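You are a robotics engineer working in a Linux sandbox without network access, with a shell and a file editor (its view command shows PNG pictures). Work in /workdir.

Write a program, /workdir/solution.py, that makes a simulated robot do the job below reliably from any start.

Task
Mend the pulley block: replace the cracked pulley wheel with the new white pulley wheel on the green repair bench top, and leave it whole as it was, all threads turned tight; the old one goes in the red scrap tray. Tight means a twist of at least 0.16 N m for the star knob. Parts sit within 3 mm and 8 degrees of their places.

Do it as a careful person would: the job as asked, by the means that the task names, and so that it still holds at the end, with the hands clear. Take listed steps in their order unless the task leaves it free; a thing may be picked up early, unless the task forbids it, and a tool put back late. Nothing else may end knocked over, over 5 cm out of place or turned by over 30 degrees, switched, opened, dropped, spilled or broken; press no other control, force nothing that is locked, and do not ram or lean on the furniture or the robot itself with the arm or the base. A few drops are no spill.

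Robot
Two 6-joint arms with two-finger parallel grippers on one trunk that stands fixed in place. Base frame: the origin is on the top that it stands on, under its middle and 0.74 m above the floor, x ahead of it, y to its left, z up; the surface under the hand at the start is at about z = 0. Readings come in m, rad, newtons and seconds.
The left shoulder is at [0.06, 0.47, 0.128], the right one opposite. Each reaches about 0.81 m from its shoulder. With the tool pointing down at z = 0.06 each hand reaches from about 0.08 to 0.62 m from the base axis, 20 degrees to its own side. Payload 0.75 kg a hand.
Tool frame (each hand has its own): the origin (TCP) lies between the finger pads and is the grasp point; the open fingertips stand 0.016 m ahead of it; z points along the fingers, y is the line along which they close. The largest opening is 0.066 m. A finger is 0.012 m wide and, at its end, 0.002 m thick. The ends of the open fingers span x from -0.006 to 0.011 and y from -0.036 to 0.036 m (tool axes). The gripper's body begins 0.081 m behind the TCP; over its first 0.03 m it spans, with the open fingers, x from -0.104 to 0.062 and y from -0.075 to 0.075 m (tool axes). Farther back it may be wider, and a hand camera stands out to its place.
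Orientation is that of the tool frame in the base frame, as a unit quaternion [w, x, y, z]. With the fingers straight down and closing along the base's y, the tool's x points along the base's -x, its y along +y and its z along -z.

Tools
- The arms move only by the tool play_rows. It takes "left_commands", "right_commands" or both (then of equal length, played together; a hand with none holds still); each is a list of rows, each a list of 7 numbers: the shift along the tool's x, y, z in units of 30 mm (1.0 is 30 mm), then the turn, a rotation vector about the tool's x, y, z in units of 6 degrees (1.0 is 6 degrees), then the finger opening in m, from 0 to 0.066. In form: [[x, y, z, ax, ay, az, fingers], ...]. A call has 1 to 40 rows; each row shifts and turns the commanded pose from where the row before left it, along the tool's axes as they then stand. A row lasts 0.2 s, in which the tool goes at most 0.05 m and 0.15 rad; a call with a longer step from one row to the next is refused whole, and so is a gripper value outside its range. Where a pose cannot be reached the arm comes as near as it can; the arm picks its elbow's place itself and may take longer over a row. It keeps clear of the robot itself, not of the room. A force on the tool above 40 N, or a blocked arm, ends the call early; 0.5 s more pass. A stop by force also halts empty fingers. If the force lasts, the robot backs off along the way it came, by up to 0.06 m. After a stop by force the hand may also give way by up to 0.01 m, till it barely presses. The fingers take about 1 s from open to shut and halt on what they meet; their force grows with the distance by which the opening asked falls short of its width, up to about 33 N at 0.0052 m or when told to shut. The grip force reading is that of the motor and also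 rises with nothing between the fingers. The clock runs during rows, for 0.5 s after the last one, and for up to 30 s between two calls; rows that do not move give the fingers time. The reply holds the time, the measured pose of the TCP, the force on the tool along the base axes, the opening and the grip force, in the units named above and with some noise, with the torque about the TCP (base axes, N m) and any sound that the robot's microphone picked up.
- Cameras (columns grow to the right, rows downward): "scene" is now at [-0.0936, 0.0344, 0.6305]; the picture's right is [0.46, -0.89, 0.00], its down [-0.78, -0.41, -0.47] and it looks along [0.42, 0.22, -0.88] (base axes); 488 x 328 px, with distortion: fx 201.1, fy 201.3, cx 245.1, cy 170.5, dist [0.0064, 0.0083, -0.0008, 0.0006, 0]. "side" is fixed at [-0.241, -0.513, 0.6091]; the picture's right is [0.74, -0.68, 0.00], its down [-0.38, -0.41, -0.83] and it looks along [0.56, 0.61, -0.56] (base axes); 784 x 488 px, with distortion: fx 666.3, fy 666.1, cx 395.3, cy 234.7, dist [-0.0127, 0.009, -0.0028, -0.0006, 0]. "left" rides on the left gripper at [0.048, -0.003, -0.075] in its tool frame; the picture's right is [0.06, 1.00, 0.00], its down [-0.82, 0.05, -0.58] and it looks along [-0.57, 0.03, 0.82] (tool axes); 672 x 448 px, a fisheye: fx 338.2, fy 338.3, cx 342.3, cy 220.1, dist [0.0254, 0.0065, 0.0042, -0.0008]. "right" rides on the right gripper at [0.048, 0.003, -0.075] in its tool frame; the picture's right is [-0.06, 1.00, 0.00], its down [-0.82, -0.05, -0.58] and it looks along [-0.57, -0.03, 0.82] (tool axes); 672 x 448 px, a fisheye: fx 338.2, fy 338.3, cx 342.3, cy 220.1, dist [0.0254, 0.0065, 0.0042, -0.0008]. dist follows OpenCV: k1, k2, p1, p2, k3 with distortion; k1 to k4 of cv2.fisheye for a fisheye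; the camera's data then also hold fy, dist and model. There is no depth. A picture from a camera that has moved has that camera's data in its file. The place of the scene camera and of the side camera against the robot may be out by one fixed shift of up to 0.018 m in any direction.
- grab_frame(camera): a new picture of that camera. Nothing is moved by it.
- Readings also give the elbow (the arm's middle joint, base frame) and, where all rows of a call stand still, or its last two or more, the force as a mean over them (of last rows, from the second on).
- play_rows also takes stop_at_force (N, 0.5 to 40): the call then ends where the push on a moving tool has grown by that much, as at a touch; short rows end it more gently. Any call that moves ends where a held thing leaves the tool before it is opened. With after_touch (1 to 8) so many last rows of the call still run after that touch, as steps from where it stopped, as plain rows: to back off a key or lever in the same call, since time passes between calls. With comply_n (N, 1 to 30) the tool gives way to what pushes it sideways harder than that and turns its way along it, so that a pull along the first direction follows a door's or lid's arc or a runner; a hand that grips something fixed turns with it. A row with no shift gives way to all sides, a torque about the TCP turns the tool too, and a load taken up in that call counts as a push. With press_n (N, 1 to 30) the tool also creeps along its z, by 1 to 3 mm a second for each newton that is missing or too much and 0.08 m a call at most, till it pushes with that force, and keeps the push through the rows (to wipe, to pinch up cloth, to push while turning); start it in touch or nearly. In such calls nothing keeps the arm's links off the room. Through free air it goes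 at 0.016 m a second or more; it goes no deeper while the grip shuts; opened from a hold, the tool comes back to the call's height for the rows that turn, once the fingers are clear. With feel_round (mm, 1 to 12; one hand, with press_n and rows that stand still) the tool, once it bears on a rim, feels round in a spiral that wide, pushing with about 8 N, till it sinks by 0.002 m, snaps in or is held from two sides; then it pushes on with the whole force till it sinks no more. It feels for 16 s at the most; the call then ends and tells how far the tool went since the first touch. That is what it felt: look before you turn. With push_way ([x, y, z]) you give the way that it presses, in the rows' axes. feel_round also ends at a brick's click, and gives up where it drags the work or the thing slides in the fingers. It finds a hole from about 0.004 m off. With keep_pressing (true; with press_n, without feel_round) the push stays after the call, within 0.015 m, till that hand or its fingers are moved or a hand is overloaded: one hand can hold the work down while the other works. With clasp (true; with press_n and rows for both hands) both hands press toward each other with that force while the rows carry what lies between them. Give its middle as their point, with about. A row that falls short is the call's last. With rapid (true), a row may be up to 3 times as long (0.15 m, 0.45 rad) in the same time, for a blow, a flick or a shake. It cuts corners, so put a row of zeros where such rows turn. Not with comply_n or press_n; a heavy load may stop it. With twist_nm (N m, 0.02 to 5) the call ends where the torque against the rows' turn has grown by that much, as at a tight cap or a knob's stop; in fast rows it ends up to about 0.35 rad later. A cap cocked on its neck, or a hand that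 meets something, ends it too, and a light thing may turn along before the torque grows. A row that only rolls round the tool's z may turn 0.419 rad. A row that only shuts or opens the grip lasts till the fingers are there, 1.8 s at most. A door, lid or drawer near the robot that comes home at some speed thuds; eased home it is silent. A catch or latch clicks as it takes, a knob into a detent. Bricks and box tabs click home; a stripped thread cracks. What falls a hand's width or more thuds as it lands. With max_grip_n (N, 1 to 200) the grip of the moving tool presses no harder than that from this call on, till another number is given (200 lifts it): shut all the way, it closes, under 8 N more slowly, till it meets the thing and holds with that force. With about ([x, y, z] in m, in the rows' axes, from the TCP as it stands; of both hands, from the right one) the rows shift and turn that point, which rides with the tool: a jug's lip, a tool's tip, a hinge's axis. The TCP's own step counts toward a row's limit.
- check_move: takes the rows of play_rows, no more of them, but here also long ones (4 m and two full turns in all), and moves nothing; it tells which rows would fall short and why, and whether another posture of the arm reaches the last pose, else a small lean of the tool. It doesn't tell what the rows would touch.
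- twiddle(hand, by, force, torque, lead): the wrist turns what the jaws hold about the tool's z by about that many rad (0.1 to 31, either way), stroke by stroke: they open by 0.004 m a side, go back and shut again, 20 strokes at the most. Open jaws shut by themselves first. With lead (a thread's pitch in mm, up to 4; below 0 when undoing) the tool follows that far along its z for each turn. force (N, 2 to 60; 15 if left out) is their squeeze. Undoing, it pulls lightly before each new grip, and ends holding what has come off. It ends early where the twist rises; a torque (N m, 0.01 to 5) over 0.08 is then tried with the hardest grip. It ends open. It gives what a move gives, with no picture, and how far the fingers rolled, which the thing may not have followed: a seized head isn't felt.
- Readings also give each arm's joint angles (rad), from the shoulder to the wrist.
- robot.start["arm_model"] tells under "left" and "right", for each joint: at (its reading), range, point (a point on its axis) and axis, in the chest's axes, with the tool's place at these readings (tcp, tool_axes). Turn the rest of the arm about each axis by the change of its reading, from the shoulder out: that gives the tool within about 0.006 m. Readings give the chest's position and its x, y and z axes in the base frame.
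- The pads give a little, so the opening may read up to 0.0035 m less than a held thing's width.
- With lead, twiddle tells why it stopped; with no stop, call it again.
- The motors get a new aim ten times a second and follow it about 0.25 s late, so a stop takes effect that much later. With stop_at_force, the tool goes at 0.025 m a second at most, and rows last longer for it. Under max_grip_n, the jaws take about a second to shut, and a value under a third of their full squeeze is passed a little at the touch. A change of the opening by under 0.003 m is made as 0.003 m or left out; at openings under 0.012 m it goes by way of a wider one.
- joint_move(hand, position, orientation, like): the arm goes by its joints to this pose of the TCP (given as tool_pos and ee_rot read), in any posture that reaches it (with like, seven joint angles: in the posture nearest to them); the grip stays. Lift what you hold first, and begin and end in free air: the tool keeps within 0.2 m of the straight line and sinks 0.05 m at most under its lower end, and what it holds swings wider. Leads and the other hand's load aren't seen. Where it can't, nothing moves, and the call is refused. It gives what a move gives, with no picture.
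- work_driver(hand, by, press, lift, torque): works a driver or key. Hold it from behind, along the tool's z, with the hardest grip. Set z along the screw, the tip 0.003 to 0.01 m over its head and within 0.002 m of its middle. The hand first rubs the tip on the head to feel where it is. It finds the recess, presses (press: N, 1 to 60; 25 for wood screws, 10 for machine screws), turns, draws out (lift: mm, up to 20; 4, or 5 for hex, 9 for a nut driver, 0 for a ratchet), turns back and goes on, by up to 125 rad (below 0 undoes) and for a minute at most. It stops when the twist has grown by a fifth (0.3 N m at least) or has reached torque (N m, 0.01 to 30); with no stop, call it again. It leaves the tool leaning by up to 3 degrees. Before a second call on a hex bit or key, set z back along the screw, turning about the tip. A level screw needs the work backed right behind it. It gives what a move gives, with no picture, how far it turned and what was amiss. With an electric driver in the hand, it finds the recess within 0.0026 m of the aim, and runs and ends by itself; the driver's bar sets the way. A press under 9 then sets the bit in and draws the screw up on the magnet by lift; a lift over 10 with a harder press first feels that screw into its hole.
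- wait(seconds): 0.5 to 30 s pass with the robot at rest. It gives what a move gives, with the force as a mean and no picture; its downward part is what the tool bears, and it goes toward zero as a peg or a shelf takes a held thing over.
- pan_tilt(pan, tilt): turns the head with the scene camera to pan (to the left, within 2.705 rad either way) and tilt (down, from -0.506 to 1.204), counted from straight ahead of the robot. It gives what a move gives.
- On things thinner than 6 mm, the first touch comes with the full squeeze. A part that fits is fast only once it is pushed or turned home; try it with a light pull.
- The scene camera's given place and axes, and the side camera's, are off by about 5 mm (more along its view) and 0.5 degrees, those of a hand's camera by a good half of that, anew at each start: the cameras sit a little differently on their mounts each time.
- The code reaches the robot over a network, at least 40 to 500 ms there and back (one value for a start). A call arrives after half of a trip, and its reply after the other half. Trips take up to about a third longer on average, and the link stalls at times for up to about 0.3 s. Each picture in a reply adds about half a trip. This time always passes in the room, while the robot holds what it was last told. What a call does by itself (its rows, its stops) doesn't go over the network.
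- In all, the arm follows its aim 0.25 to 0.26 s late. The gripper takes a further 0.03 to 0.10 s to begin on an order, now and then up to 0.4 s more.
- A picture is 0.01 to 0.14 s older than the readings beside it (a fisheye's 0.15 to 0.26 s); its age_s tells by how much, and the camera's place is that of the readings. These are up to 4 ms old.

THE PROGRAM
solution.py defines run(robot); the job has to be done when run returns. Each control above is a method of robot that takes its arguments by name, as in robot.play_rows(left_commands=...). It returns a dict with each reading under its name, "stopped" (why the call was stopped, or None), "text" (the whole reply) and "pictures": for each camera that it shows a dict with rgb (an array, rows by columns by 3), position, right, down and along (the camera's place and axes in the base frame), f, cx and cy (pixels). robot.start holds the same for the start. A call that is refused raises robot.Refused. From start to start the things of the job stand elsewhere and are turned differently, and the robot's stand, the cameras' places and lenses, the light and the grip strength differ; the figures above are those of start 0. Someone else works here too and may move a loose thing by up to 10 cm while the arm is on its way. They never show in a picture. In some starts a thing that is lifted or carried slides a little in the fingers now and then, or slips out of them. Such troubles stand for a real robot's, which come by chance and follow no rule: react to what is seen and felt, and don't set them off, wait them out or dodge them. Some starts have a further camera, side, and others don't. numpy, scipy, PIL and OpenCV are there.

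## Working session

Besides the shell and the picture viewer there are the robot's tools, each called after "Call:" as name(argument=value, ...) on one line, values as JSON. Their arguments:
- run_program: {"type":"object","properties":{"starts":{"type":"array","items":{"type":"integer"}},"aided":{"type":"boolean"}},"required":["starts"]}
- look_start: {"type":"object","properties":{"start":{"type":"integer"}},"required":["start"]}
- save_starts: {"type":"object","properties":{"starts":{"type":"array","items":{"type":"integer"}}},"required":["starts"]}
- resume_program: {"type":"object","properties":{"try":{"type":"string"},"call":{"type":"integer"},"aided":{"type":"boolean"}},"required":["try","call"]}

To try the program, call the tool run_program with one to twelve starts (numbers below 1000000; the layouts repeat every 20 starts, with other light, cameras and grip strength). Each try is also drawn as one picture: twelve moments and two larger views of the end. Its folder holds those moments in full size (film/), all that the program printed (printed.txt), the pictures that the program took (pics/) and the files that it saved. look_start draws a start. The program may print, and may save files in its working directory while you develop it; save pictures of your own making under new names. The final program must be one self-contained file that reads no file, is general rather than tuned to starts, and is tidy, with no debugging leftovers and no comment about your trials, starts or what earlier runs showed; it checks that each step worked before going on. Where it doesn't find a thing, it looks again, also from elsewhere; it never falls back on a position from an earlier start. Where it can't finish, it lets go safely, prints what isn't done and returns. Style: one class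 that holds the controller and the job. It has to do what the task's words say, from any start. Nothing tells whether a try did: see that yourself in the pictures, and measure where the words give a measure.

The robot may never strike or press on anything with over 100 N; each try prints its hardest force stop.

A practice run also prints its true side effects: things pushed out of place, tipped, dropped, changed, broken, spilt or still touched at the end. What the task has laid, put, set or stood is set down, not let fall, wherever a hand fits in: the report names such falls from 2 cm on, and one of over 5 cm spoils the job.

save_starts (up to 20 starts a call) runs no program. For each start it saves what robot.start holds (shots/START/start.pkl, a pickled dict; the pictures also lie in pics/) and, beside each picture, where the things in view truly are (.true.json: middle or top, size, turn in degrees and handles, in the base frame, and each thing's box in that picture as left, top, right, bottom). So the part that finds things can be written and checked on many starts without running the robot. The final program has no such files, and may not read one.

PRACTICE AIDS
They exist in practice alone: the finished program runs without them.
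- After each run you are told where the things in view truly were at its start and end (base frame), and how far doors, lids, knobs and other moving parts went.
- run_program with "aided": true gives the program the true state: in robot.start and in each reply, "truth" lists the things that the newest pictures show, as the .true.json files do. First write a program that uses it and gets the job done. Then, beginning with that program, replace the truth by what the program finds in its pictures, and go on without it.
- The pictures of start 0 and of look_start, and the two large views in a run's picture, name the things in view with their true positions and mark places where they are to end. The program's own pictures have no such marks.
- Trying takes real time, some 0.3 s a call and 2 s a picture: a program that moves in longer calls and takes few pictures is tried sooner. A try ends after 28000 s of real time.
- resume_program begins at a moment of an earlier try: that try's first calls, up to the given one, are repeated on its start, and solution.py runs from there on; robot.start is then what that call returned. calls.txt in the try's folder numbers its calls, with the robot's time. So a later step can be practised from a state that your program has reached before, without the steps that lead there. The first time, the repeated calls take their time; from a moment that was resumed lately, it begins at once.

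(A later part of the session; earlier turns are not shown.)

Call:
run_program(starts=[120,121,122,123,124,125,126,127,128,129], aided=true)

```text
start 120: the program ran to its end; ended at 2044 s after 1004 calls; force stops 0; side effects: none; picture: runs/032_start120/film.png
truly, at the start (base frame, m): white pulley wheel middle [0.25, 0.101, 0.037], turned -90.0 degrees; white pulley wheel middle [0.175, 0.279, 0.009], turned 71.0 degrees; cover plate middle [0.25, 0.058, 0.058], turned -90.0 degrees; thick washer middle [0.25, 0.101, 0.066], turned -90.0 degrees; thick washer middle [0.25, 0.015, 0.066], turned -90.0 degrees; star knob middle [0.25, 0.101, 0.084], turned -90.0 degrees; star knob middle [0.25, 0.015, 0.084], turned -90.0 degrees; cracked pulley wheel middle [0.25, 0.015, 0.037], turned -90.0 degrees; red scrap tray top [0.174, -0.145, 0.004], turned -79.0 degrees; pulley leaflet middle [0.513, -0.055, 0.133], turned -86.0 degrees; red scrap tray middle [0.174, -0.145, 0.016], turned -79.0 degrees; axle plate middle [0.25, 0.058, 0.047], turned -90.0 degrees; tap body middle [0.318, -0.312, 0.032], turned -90.0 degrees; valve stem middle [0.23, -0.287, 0.041], turned -90.0 degrees; valve stem middle [0.23, -0.332, 0.041], turned -90.0 degrees; black gasket middle [0.23, -0.374, 0.039], turned -90.0 degrees
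truly, at the end (base frame, m): white pulley wheel middle [0.25, 0.101, 0.037], turned -90.0 degrees; white pulley wheel middle [0.25, 0.014, 0.037], turned 42.0 degrees; cover plate middle [0.251, 0.057, 0.058], turned -90.0 degrees; thick washer middle [0.251, 0.1, 0.066], turned -107.0 degrees; thick washer middle [0.25, 0.015, 0.066], turned -103.0 degrees; star knob middle [0.25, 0.101, 0.084], turned -89.0 degrees; star knob middle [0.25, 0.015, 0.084], turned -34.0 degrees; cracked pulley wheel middle [0.172, -0.142, 0.013], turned -106.0 degrees; red scrap tray top [0.174, -0.144, 0.004], turned -79.0 degrees; black gasket middle [0.23, -0.374, 0.039], turned -90.0 degrees; black gasket middle [0.23, -0.416, 0.039], turned -90.0 degrees; tap body middle [0.318, -0.392, 0.032], turned -90.0 degrees; valve stem middle [0.23, -0.332, 0.041], turned -90.0 degrees; tap body middle [0.318, -0.312, 0.032], turned -90.0 degrees; valve stem middle [0.23, -0.287, 0.041], turned -90.0 degrees; red scrap tray middle [0.174, -0.144, 0.016], turned -79.0 degrees
truly, parts that move: yellow welcome box lid flap turns from 90 (shut) to 0 (open) degrees: 0 at the start, 0 to 0 on the way, 0 at the end
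Trying again, because the knob slipped out of the fingers.
Trying again, because the washer slipped out of the fingers.
Trying again, because the cover slipped out of the fingers.
Trying again, because the spacer slipped out of the fingers.
Trying again, because the cracked wheel slipped out of the fingers.
Trying again, because the new wheel slipped out of the fingers.
Trying again, because the spacer slipped out of the fingers.
Trying again, because the washer slipped out of the fingers.
Trying again, because the washer slipped out of the fingers.
Trying again, because the left arm was stopped in row 6 (left hand): the force on the tool changed by as much as was asked; the commanded pose now lies on the row's line, as far along as the tool got.
Trying again, because the washer is nowhere to be seen.
Trying again, because the knob slipped out of the fingers.
Trying again, because the knob slipped out of the fingers.
DONE

start 121: the program ran to its end; ended at 1217 s after 599 calls; force stops 0; side effects: none; picture: runs/032_start121/film.png
truly, at the start (base frame, m): white pulley wheel middle [0.25, 0.1, 0.037], turned -90.0 degrees; white pulley wheel middle [0.351, 0.064, 0.009], turned 30.0 degrees; cover plate middle [0.25, 0.057, 0.058], turned -90.0 degrees; thick washer middle [0.25, 0.1, 0.066], turned -90.0 degrees; thick washer middle [0.25, 0.014, 0.066], turned -90.0 degrees; star knob middle [0.25, 0.1, 0.084], turned -90.0 degrees; star knob middle [0.25, 0.014, 0.084], turned -90.0 degrees; cracked pulley wheel middle [0.25, 0.015, 0.037], turned -90.0 degrees; red scrap tray top [0.135, -0.131, 0.004], turned -85.0 degrees; axle plate middle [0.25, 0.057, 0.047], turned -90.0 degrees; tap body middle [0.318, -0.312, 0.032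], turned -90.0 degrees; valve stem middle [0.23, -0.288, 0.041], turned -90.0 degrees; pulley leaflet middle [0.559, -0.046, 0.133], turned -76.0 degrees; red scrap tray middle [0.135, -0.131, 0.016], turned -85.0 degrees; valve stem middle [0.23, -0.333, 0.041], turned -90.0 degrees; black gasket middle [0.23, -0.374, 0.039], turned -90.0 degrees
truly, at the end (base frame, m): white pulley wheel middle [0.251, 0.101, 0.037], turned -91.0 degrees; white pulley wheel middle [0.25, 0.015, 0.037], turned 15.0 degrees; cover plate middle [0.251, 0.058, 0.058], turned -90.0 degrees; thick washer middle [0.25, 0.1, 0.066], turned 94.0 degrees; thick washer middle [0.25, 0.015, 0.066], turned 164.0 degrees; star knob middle [0.25, 0.101, 0.084], turned 157.0 degrees; star knob middle [0.25, 0.015, 0.084], turned 92.0 degrees; cracked pulley wheel middle [0.134, -0.129, 0.013], turned -105.0 degrees; red scrap tray top [0.136, -0.131, 0.004], turned -85.0 degrees; black gasket middle [0.23, -0.374, 0.039], turned -90.0 degrees; black gasket middle [0.23, -0.416, 0.039], turned -90.0 degrees; tap body middle [0.318, -0.392, 0.032], turned -90.0 degrees; valve stem middle [0.23, -0.333, 0.041], turned -90.0 degrees; tap body middle [0.318, -0.312, 0.032], turned -90.0 degrees; valve stem middle [0.23, -0.288, 0.041], turned -90.0 degrees; red scrap tray middle [0.136, -0.131, 0.016], turned -85.0 degrees
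truly, parts that move: yellow welcome box lid flap turns from 90 (shut) to 0 (open) degrees: 0 at the start, 0 to 0 on the way, 0 at the end
Trying again, because the washer slipped out of the fingers.
Trying again, because the washer slipped out of the fingers.
Trying again, because the cover slipped out of the fingers.
Trying again, because the spacer slipped out of the fingers.
Trying again, because the spacer slipped out of the fingers.
Trying again, because the washer slipped out of the fingers.
Trying again, because the knob slipped out of the fingers.
Trying again, because the knob slipped out of the fingers.
Trying again, because the left arm was stopped in row 3 (left hand): the held thing left the tool; the commanded pose is now the measured one.
DONE

start 122: the program ran to its end; ended at 1433 s after 705 calls; force stops 0; side effects: none; picture: runs/032_start122/film.png
truly, at the start (base frame, m): white pulley wheel middle [0.25, 0.1, 0.037], turned -90.0 degrees; white pulley wheel middle [0.154, 0.154, 0.009], turned 176.0 degrees; cover plate middle [0.25, 0.057, 0.058], turned -90.0 degrees; thick washer middle [0.25, 0.1, 0.066], turned -90.0 degrees; thick washer middle [0.25, 0.014, 0.066], turned -90.0 degrees; star knob middle [0.25, 0.1, 0.084], turned -90.0 degrees; star knob middle [0.25, 0.014, 0.084], turned -90.0 degrees; cracked pulley wheel middle [0.25, 0.015, 0.037], turned -90.0 degrees; red scrap tray top [0.134, -0.154, 0.004], turned -87.0 degrees; axle plate middle [0.25, 0.057, 0.047], turned -90.0 degrees; pulley leaflet middle [0.543, 0.145, 0.133], turned -86.0 degrees; tap body middle [0.318, -0.312, 0.032], turned -90.0 degrees; valve stem middle [0.23, -0.288, 0.041], turned -90.0 degrees; valve stem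 middle [0.23, -0.333, 0.041], turned -90.0 degrees; red scrap tray middle [0.134, -0.154, 0.016], turned -87.0 degrees; black gasket middle [0.23, -0.374, 0.039], turned -90.0 degrees
truly, at the end (base frame, m): white pulley wheel middle [0.25, 0.1, 0.037], turned -90.0 degrees; white pulley wheel middle [0.25, 0.014, 0.037], turned 146.0 degrees; cover plate middle [0.25, 0.057, 0.058], turned -90.0 degrees; thick washer middle [0.25, 0.1, 0.066], turned -139.0 degrees; thick washer middle [0.25, 0.015, 0.066], turned -17.0 degrees; star knob middle [0.25, 0.1, 0.084], turned 94.0 degrees; star knob middle [0.25, 0.014, 0.084], turned 84.0 degrees; cracked pulley wheel middle [0.134, -0.156, 0.013], turned -105.0 degrees; red scrap tray top [0.134, -0.154, 0.004], turned -87.0 degrees; black gasket middle [0.23, -0.374, 0.039], turned -90.0 degrees; black gasket middle [0.23, -0.416, 0.039], turned -90.0 degrees; tap body middle [0.318, -0.392, 0.032], turned -90.0 degrees; valve stem middle [0.23, -0.333, 0.041], turned -90.0 degrees; tap body middle [0.318, -0.312, 0.032], turned -90.0 degrees; valve stem middle [0.23, -0.288, 0.041], turned -90.0 degrees; red scrap tray middle [0.134, -0.154, 0.016], turned -87.0 degrees
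truly, parts that move: yellow welcome box lid flap turns from 90 (shut) to 0 (open) degrees: 0 at the start, 0 to 0 on the way, 0 at the end
Trying again, because the knob slipped out of the fingers.
Trying again, because the washer slipped out of the fingers.
Trying again, because the washer slipped out of the fingers.
Trying again, because the cover slipped out of the fingers.
Trying again, because the spacer slipped out of the fingers.
Trying again, because the spacer slipped out of the fingers.
Trying again, because the cover slipped out of the fingers.
Trying again, because the washer slipped out of the fingers.
Trying again, because the washer slipped out of the fingers.
Trying again, because the knob slipped out of the fingers.
Trying again, because the knob slipped out of the fingers.
DONE

start 123: the program ran to its end; ended at 990 s after 492 calls; force stops 0; side effects: none; picture: runs/032_start123/film.png
truly, at the start (base frame, m): white pulley wheel middle [0.25, 0.101, 0.037], turned -90.0 degrees; white pulley wheel middle [0.368, 0.029, 0.009], turned 66.0 degrees; cover plate middle [0.25, 0.058, 0.058], turned -90.0 degrees; thick washer middle [0.25, 0.101, 0.066], turned -90.0 degrees; thick washer middle [0.25, 0.015, 0.066], turned -90.0 degrees; star knob middle [0.25, 0.101, 0.084], turned -90.0 degrees; star knob middle [0.25, 0.015, 0.084], turned -90.0 degrees; cracked pulley wheel middle [0.25, 0.015, 0.037], turned -90.0 degrees; red scrap tray top [0.343, -0.144, 0.004], turned -74.0 degrees; red scrap tray middle [0.343, -0.144, 0.016], turned -74.0 degrees; axle plate middle [0.25, 0.058, 0.047], turned -90.0 degrees; pulley leaflet middle [0.556, -0.073, 0.133], turned -97.0 degrees; tap body middle [0.318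, -0.312, 0.032], turned -90.0 degrees; valve stem middle [0.23, -0.287, 0.041], turned -90.0 degrees; valve stem middle [0.23, -0.332, 0.041], turned -90.0 degrees; black gasket middle [0.23, -0.374, 0.039], turned -90.0 degrees
truly, at the end (base frame, m): white pulley wheel middle [0.25, 0.101, 0.037], turned -90.0 degrees; white pulley wheel middle [0.249, 0.015, 0.037], turned 50.0 degrees; cover plate middle [0.25, 0.057, 0.058], turned -90.0 degrees; thick washer middle [0.251, 0.101, 0.066], turned -89.0 degrees; thick washer middle [0.25, 0.015, 0.066], turned -122.0 degrees; star knob middle [0.25, 0.101, 0.084], turned 152.0 degrees; star knob middle [0.25, 0.015, 0.084], turned -92.0 degrees; cracked pulley wheel middle [0.344, -0.142, 0.013], turned -137.0 degrees; red scrap tray top [0.343, -0.144, 0.004], turned -74.0 degrees; black gasket middle [0.23, -0.416, 0.039], turned -90.0 degrees; black gasket middle [0.23, -0.374, 0.039], turned -90.0 degrees; tap body middle [0.318, -0.392, 0.032], turned -90.0 degrees; valve stem middle [0.23, -0.332, 0.041], turned -90.0 degrees; tap body middle [0.318, -0.312, 0.032], turned -90.0 degrees; valve stem middle [0.23, -0.287, 0.041], turned -90.0 degrees; red scrap tray middle [0.343, -0.144, 0.016], turned -74.0 degrees
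truly, parts that move: yellow welcome box lid flap turns from 90 (shut) to 0 (open) degrees: 0 at the start, 0 to 0 on the way, 0 at the end
Trying again, because the washer slipped out of the fingers.
Trying again, because the spacer slipped out of the fingers.
Trying again, because the cracked wheel slipped out of the fingers.
Trying again, because the spacer slipped out of the fingers.
Trying again, because the knob slipped out of the fingers.
DONE

start 124: the program ran to its end; ended at 1890 s after 745 calls; force stops 0; side effects: none; picture: runs/032_start124/film.png
truly, at the start (base frame, m): white pulley wheel middle [0.25, 0.051, 0.037], turned -90.0 degrees; white pulley wheel middle [0.231, 0.201, 0.009], turned -165.0 degrees; cover plate middle [0.25, 0.008, 0.058], turned -90.0 degrees; thick washer middle [0.25, 0.051, 0.066], turned -90.0 degrees; thick washer middle [0.25, -0.035, 0.066], turned -90.0 degrees; star knob middle [0.25, 0.051, 0.084], turned -90.0 degrees; star knob middle [0.25, -0.035, 0.084], turned -90.0 degrees; cracked pulley wheel middle [0.25, -0.035, 0.037], turned -90.0 degrees; red scrap tray top [0.32, -0.211, 0.004], turned -119.0 degrees; red scrap tray middle [0.32, -0.211, 0.016], turned -119.0 degrees; axle plate middle [0.25, 0.008, 0.047], turned -90.0 degrees; valve stem middle [0.23, -0.337, 0.041], turned -90.0 degrees; tap body middle [0.318, -0.362, 0.032], turned -90.0 degrees; valve stem middle [0.23, -0.382, 0.041], turned -90.0 degrees; black gasket middle [0.23, -0.424, 0.039], turned -90.0 degrees; tap body middle [0.318, -0.442, 0.032], turned -90.0 degrees
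truly, at the end (base frame, m): white pulley wheel middle [0.25, 0.05, 0.037], turned -90.0 degrees; white pulley wheel middle [0.231, 0.201, 0.009], turned -165.0 degrees; cover plate middle [0.25, 0.007, 0.058], turned -90.0 degrees; thick washer middle [0.25, 0.05, 0.066], turned -90.0 degrees; thick washer middle [0.4, 0.28, 0.013], turned 10.0 degrees; star knob middle [0.317, 0.166, 0.014], turned -30.0 degrees; star knob middle [0.136, 0.107, 0.014], turned -30.0 degrees; cracked pulley wheel middle [0.25, -0.036, 0.037], turned -90.0 degrees; red scrap tray top [0.32, -0.211, 0.004], turned -119.0 degrees; pulley leaflet middle [0.622, 0.016, 0.133], turned -89.0 degrees; red scrap tray middle [0.32, -0.211, 0.016], turned -119.0 degrees; tap body middle [0.318, -0.362, 0.032], turned -90.0 degrees; tap body middle [0.318, -0.442, 0.032], turned -90.0 degrees; valve stem middle [0.23, -0.337, 0.041], turned -90.0 degrees; axle plate middle [0.25, 0.007, 0.047], turned -90.0 degrees; valve stem middle [0.23, -0.382, 0.041], turned -90.0 degrees
truly, parts that move: yellow welcome box lid flap turns from 90 (shut) to 0 (open) degrees: 0 at the start, 0 to 0 on the way, 0 at the end
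Trying again, because the washer slipped out of the fingers.
Trying again, because the washer is out of reach.
Trying again, because the washer is out of reach.
Trying again, because the washer is out of reach.
Trying again, because the washer is out of reach.
Trying again, because the washer is out of reach.
GAVE UP that went wrong six times

start 125: the program ran to its end; ended at 1382 s after 677 calls; force stops 0; side effects: none; picture: runs/032_start125/film.png
truly, at the start (base frame, m): white pulley wheel middle [0.25, 0.101, 0.037], turned -90.0 degrees; white pulley wheel middle [0.085, 0.223, 0.009], turned 138.0 degrees; cover plate middle [0.25, 0.058, 0.058], turned -90.0 degrees; thick washer middle [0.25, 0.101, 0.066], turned -90.0 degrees; thick washer middle [0.25, 0.015, 0.066], turned -90.0 degrees; star knob middle [0.25, 0.101, 0.084], turned -90.0 degrees; star knob middle [0.25, 0.015, 0.084], turned -90.0 degrees; cracked pulley wheel middle [0.25, 0.015, 0.037], turned -90.0 degrees; red scrap tray top [0.22, -0.137, 0.004], turned -97.0 degrees; pulley leaflet middle [0.478, 0.07, 0.133], turned -80.0 degrees; red scrap tray middle [0.22, -0.137, 0.016], turned -97.0 degrees; axle plate middle [0.25, 0.058, 0.047], turned -90.0 degrees; tap body middle [0.318, -0.312, 0.032], turned -90.0 degrees; valve stem middle [0.23, -0.287, 0.041], turned -90.0 degrees; valve stem middle [0.23, -0.332, 0.041], turned -90.0 degrees; black gasket middle [0.23, -0.374, 0.039], turned -90.0 degrees
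truly, at the end (base frame, m): white pulley wheel middle [0.25, 0.101, 0.037], turned -90.0 degrees; white pulley wheel middle [0.25, 0.014, 0.037], turned 136.0 degrees; cover plate middle [0.25, 0.057, 0.058], turned -90.0 degrees; thick washer middle [0.251, 0.101, 0.066], turned -37.0 degrees; thick washer middle [0.25, 0.015, 0.066], turned -158.0 degrees; star knob middle [0.25, 0.101, 0.084], turned -27.0 degrees; star knob middle [0.25, 0.015, 0.084], turned -151.0 degrees; cracked pulley wheel middle [0.22, -0.14, 0.013], turned -120.0 degrees; red scrap tray top [0.22, -0.137, 0.004], turned -97.0 degrees; black gasket middle [0.23, -0.374, 0.039], turned -90.0 degrees; black gasket middle [0.23, -0.416, 0.039], turned -90.0 degrees; tap body middle [0.318, -0.392, 0.032], turned -90.0 degrees; valve stem middle [0.23, -0.332, 0.041], turned -90.0 degrees; tap body middle [0.318, -0.312, 0.032], turned -90.0 degrees; valve stem middle [0.23, -0.287, 0.041], turned -90.0 degrees; red scrap tray middle [0.22, -0.137, 0.016], turned -97.0 degrees
truly, parts that move: yellow welcome box lid flap turns from 90 (shut) to 0 (open) degrees: 0 at the start, 0 to 0 on the way, 0 at the end
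Trying again, because the knob slipped out of the fingers.
Trying again, because the washer slipped out of the fingers.
Trying again, because the washer slipped out of the fingers.
Trying again, because the cover slipped out of the fingers.
Trying again, because the cracked wheel slipped out of the fingers.
Trying again, because the spacer slipped out of the fingers.
Trying again, because the washer slipped out of the fingers.
Trying again, because the washer slipped out of the fingers.
Trying again, because the washer slipped out of the fingers.
Trying again, because the knob slipped out of the fingers.
DONE

start 126: the program ran to its end; ended at 1280 s after 575 calls; force stops 0; side effects: none; picture: runs/032_start126/film.png
truly, at the start (base frame, m): white pulley wheel middle [0.25, 0.101, 0.037], turned -90.0 degrees; white pulley wheel middle [0.338, 0.063, 0.009], turned 82.0 degrees; cover plate middle [0.25, 0.058, 0.058], turned -90.0 degrees; thick washer middle [0.25, 0.101, 0.066], turned -90.0 degrees; thick washer middle [0.25, 0.015, 0.066], turned -90.0 degrees; star knob middle [0.25, 0.101, 0.084], turned -90.0 degrees; star knob middle [0.25, 0.015, 0.084], turned -90.0 degrees; cracked pulley wheel middle [0.25, 0.015, 0.037], turned -90.0 degrees; red scrap tray top [0.382, -0.168, 0.004], turned -90.0 degrees; red scrap tray middle [0.382, -0.168, 0.016], turned -90.0 degrees; pulley leaflet middle [0.541, 0.13, 0.133], turned -88.0 degrees; tap body middle [0.318, -0.312, 0.032], turned -90.0 degrees; valve stem middle [0.23, -0.287, 0.041], turned -90.0 degrees; axle plate middle [0.25, 0.058, 0.047], turned -90.0 degrees; valve stem middle [0.23, -0.332, 0.041], turned -90.0 degrees; black gasket middle [0.23, -0.374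, 0.039], turned -90.0 degrees
truly, at the end (base frame, m): white pulley wheel middle [0.25, 0.101, 0.037], turned -90.0 degrees; white pulley wheel middle [0.25, 0.015, 0.037], turned 51.0 degrees; cover plate middle [0.25, 0.058, 0.058], turned -90.0 degrees; thick washer middle [0.25, 0.1, 0.066], turned -135.0 degrees; thick washer middle [0.25, 0.015, 0.066], turned -102.0 degrees; star knob middle [0.25, 0.101, 0.084], turned 151.0 degrees; star knob middle [0.25, 0.015, 0.084], turned -88.0 degrees; cracked pulley wheel middle [0.381, -0.167, 0.013], turned -135.0 degrees; red scrap tray top [0.382, -0.168, 0.004], turned -90.0 degrees; black gasket middle [0.23, -0.416, 0.039], turned -90.0 degrees; tap body middle [0.318, -0.392, 0.032], turned -90.0 degrees; black gasket middle [0.23, -0.374, 0.039], turned -90.0 degrees; valve stem middle [0.23, -0.332, 0.041], turned -90.0 degrees; tap body middle [0.318, -0.312, 0.032], turned -90.0 degrees; valve stem middle [0.23, -0.287, 0.041], turned -90.0 degrees; red scrap tray middle [0.382, -0.168, 0.016], turned -90.0 degrees
truly, parts that move: yellow welcome box lid flap turns from 90 (shut) to 0 (open) degrees: 0 at the start, 0 to 0 on the way, 0 at the end
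Trying again, because the knob slipped out of the fingers.
Trying again, because the cover slipped out of the fingers.
Trying again, because the spacer slipped out of the fingers.
Trying again, because the cover slipped out of the fingers.
Trying again, because the knob slipped out of the fingers.
DONE

start 127: the program ran to its end; ended at 761 s after 312 calls; force stops 0; side effects: pb high is still touched; picture: runs/032_start127/film.png
truly, at the start (base frame, m): white pulley wheel middle [0.25, 0.1, 0.037], turned -90.0 degrees; white pulley wheel middle [0.239, 0.262, 0.009], turned -50.0 degrees; cover plate middle [0.25, 0.057, 0.058], turned -90.0 degrees; thick washer middle [0.25, 0.1, 0.066], turned -90.0 degrees; thick washer middle [0.25, 0.014, 0.066], turned -90.0 degrees; star knob middle [0.25, 0.1, 0.084], turned -90.0 degrees; star knob middle [0.25, 0.014, 0.084], turned -90.0 degrees; cracked pulley wheel middle [0.25, 0.015, 0.037], turned -90.0 degrees; red scrap tray top [0.347, -0.186, 0.004], turned -114.0 degrees; red scrap tray middle [0.347, -0.186, 0.016], turned -114.0 degrees; axle plate middle [0.25, 0.057, 0.047], turned -90.0 degrees; pulley leaflet middle [0.518, 0.188, 0.133], turned -94.0 degrees; valve stem middle [0.23, -0.288, 0.041], turned -90.0 degrees; tap body middle [0.318, -0.312, 0.032], turned -90.0 degrees; valve stem middle [0.23, -0.333, 0.041], turned -90.0 degrees; black gasket middle [0.23, -0.374, 0.039], turned -90.0 degrees
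truly, at the end (base frame, m): brass spacer middle [0.249, 0.101, 0.05], turned -85.0 degrees; white pulley wheel middle [0.249, 0.101, 0.037], turned -91.0 degrees; brass spacer middle [0.157, 0.056, 0.057], turned 73.0 degrees; white pulley wheel middle [0.239, 0.262, 0.009], turned -50.0 degrees; cover plate middle [0.34, 0.182, 0.004], turned -90.0 degrees; thick washer middle [0.076, 0.133, 0.004], turned -60.0 degrees; thick washer middle [0.161, 0.219, 0.004], turned -180.0 degrees; star knob middle [0.149, 0.147, 0.014], turned -91.0 degrees; star knob middle [0.149, -0.043, 0.014], turned 60.0 degrees; cracked pulley wheel middle [0.25, 0.015, 0.037], turned -90.0 degrees; red scrap tray top [0.347, -0.186, 0.004], turned -114.0 degrees; axle plate middle [0.25, 0.058, 0.047], turned -90.0 degrees; black gasket middle [0.23, -0.374, 0.039], turned -90.0 degrees; black gasket middle [0.23, -0.416, 0.039], turned -90.0 degrees; valve stem middle [0.23, -0.333, 0.041], turned -90.0 degrees; tap body middle [0.318, -0.392, 0.032], turned -90.0 degrees
truly, parts that move: yellow welcome box lid flap turns from 90 (shut) to 0 (open) degrees: 0 at the start, 0 to 0 on the way, 0 at the end
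Trying again, because the knob slipped out of the fingers.
Trying again, because the knob slipped out of the fingers.
Trying again, because the washer slipped out of the fingers.
Trying again, because the washer slipped out of the fingers.
Trying again, because the cover slipped out of the fingers.
Trying again, because the cover slipped out of the fingers.
Trying again, because the spacer slipped out of the fingers.
Trying again, because there is no room on the bench.
Trying again, because there is no room on the bench.
Trying again, because there is no room on the bench.
Trying again, because there is no room on the bench.
Trying again, because there is no room on the bench.
GAVE UP that went wrong six times

start 128: the program ran to its end; ended at 1209 s after 590 calls; force stops 0; side effects: none; picture: runs/032_start128/film.png
truly, at the start (base frame, m): white pulley wheel middle [0.25, 0.15, 0.037], turned -90.0 degrees; white pulley wheel middle [0.288, 0.356, 0.009], turned 81.0 degrees; cover plate middle [0.25, 0.107, 0.058], turned -90.0 degrees; thick washer middle [0.25, 0.15, 0.066], turned -90.0 degrees; thick washer middle [0.25, 0.064, 0.066], turned -90.0 degrees; star knob middle [0.25, 0.15, 0.084], turned -90.0 degrees; star knob middle [0.25, 0.064, 0.084], turned -90.0 degrees; cracked pulley wheel middle [0.25, 0.065, 0.037], turned -90.0 degrees; red scrap tray top [0.149, -0.088, 0.004], turned -117.0 degrees; axle plate middle [0.25, 0.107, 0.047], turned -90.0 degrees; red scrap tray middle [0.149, -0.088, 0.016], turned -117.0 degrees; valve stem middle [0.23, -0.238, 0.041], turned -90.0 degrees; tap body middle [0.318, -0.262, 0.032], turned -90.0 degrees; pulley leaflet middle [0.544, 0.09, 0.133], turned -91.0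 degrees; valve stem middle [0.23, -0.283, 0.041], turned -90.0 degrees; black gasket middle [0.23, -0.324, 0.039], turned -90.0 degrees
truly, at the end (base frame, m): white pulley wheel middle [0.25, 0.151, 0.037], turned -90.0 degrees; white pulley wheel middle [0.249, 0.065, 0.037], turned 22.0 degrees; cover plate middle [0.25, 0.108, 0.058], turned -90.0 degrees; thick washer middle [0.25, 0.151, 0.066], turned -135.0 degrees; thick washer middle [0.249, 0.065, 0.066], turned 147.0 degrees; star knob middle [0.25, 0.151, 0.084], turned -22.0 degrees; star knob middle [0.25, 0.065, 0.084], turned 151.0 degrees; cracked pulley wheel middle [0.148, -0.087, 0.013], turned -60.0 degrees; red scrap tray top [0.149, -0.089, 0.004], turned -117.0 degrees; black gasket middle [0.23, -0.366, 0.039], turned -90.0 degrees; tap body middle [0.318, -0.342, 0.032], turned -90.0 degrees; black gasket middle [0.23, -0.324, 0.039], turned -90.0 degrees; valve stem middle [0.23, -0.283, 0.041], turned -90.0 degrees; tap body middle [0.318, -0.262, 0.032], turned -90.0 degrees; valve stem middle [0.23, -0.238, 0.041], turned -90.0 degrees; axle plate middle [0.25, 0.108, 0.047], turned -90.0 degrees
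Trying again, because the knob slipped out of the fingers.
Trying again, because the new wheel slipped out of the fingers.
Trying again, because the spacer slipped out of the fingers.
Trying again, because the cover slipped out of the fingers.
Trying again, because the washer slipped out of the fingers.
Trying again, because the knob slipped out of the fingers.
Trying again, because the knob slipped out of the fingers.
DONE

start 129: the program ran to its end; ended at 577 s after 278 calls; force stops 0; side effects: none; picture: runs/032_start129/film.png
truly, at the start (base frame, m): white pulley wheel middle [0.25, 0.101, 0.037], turned -90.0 degrees; white pulley wheel middle [0.114, 0.336, 0.009], turned -32.0 degrees; cover plate middle [0.25, 0.058, 0.058], turned -90.0 degrees; thick washer middle [0.25, 0.101, 0.066], turned -90.0 degrees; thick washer middle [0.25, 0.015, 0.066], turned -90.0 degrees; star knob middle [0.25, 0.101, 0.084], turned -90.0 degrees; star knob middle [0.25, 0.015, 0.084], turned -90.0 degrees; cracked pulley wheel middle [0.25, 0.015, 0.037], turned -90.0 degrees; red scrap tray top [0.169, -0.146, 0.004], turned -105.0 degrees; axle plate middle [0.25, 0.058, 0.047], turned -90.0 degrees; pulley leaflet middle [0.499, 0.063, 0.133], turned -100.0 degrees; red scrap tray middle [0.169, -0.146, 0.016], turned -105.0 degrees; tap body middle [0.318, -0.312, 0.032], turned -90.0 degrees; valve stem middle [0.23, -0.287, 0.041], turned -90.0 degrees; valve stem middle [0.23, -0.332, 0.041], turned -90.0 degrees; black gasket middle [0.23, -0.374, 0.039], turned -90.0 degrees
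truly, at the end (base frame, m): brass spacer middle [0.249, 0.101, 0.05], turned -90.0 degrees; white pulley wheel middle [0.25, 0.101, 0.037], turned -90.0 degrees; brass spacer middle [0.25, 0.015, 0.024], turned -90.0 degrees; brass spacer middle [0.315, 0.29, 0.004], turned 7.0 degrees; white pulley wheel middle [0.114, 0.336, 0.009], turned -32.0 degrees; cover plate middle [0.136, 0.159, 0.004], turned -135.0 degrees; thick washer middle [0.04, 0.171, 0.004], turned -90.0 degrees; thick washer middle [0.088, 0.22, 0.004], turned -85.0 degrees; star knob middle [0.246, 0.266, 0.014], turned -30.0 degrees; star knob middle [0.318, 0.219, 0.014], turned 60.0 degrees; cracked pulley wheel middle [0.168, -0.149, 0.013], turned 132.0 degrees; red scrap tray top [0.17, -0.146, 0.004], turned -105.0 degrees; axle plate middle [0.25, 0.058, 0.047], turned -90.0 degrees; black gasket middle [0.23, -0.374, 0.039], turned -90.0 degrees; black gasket middle [0.23, -0.416, 0.039], turned -90.0 degrees; tap body middle [0.318, -0.392, 0.032], turned -90.0 degrees
truly, parts that move: yellow welcome box lid flap turns from 90 (shut) to 0 (open) degrees: 0 at the start, 0 to 0 on the way, 0 at the end
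Trying again, because the washer slipped out of the fingers.
Trying again, because the spacer slipped out of the fingers.
Trying again, because the cracked wheel slipped out of the fingers.
Trying again, because the new wheel is out of reach of the right arm.
Trying again, because the new wheel is out of reach of the right arm.
Trying again, because the new wheel is out of reach of the right arm.
Trying again, because the new wheel is out of reach of the right arm.
Trying again, because the new wheel is out of reach of the right arm.
Trying again, because the new wheel is out of reach of the right arm.
GAVE UP that went wrong six times
```

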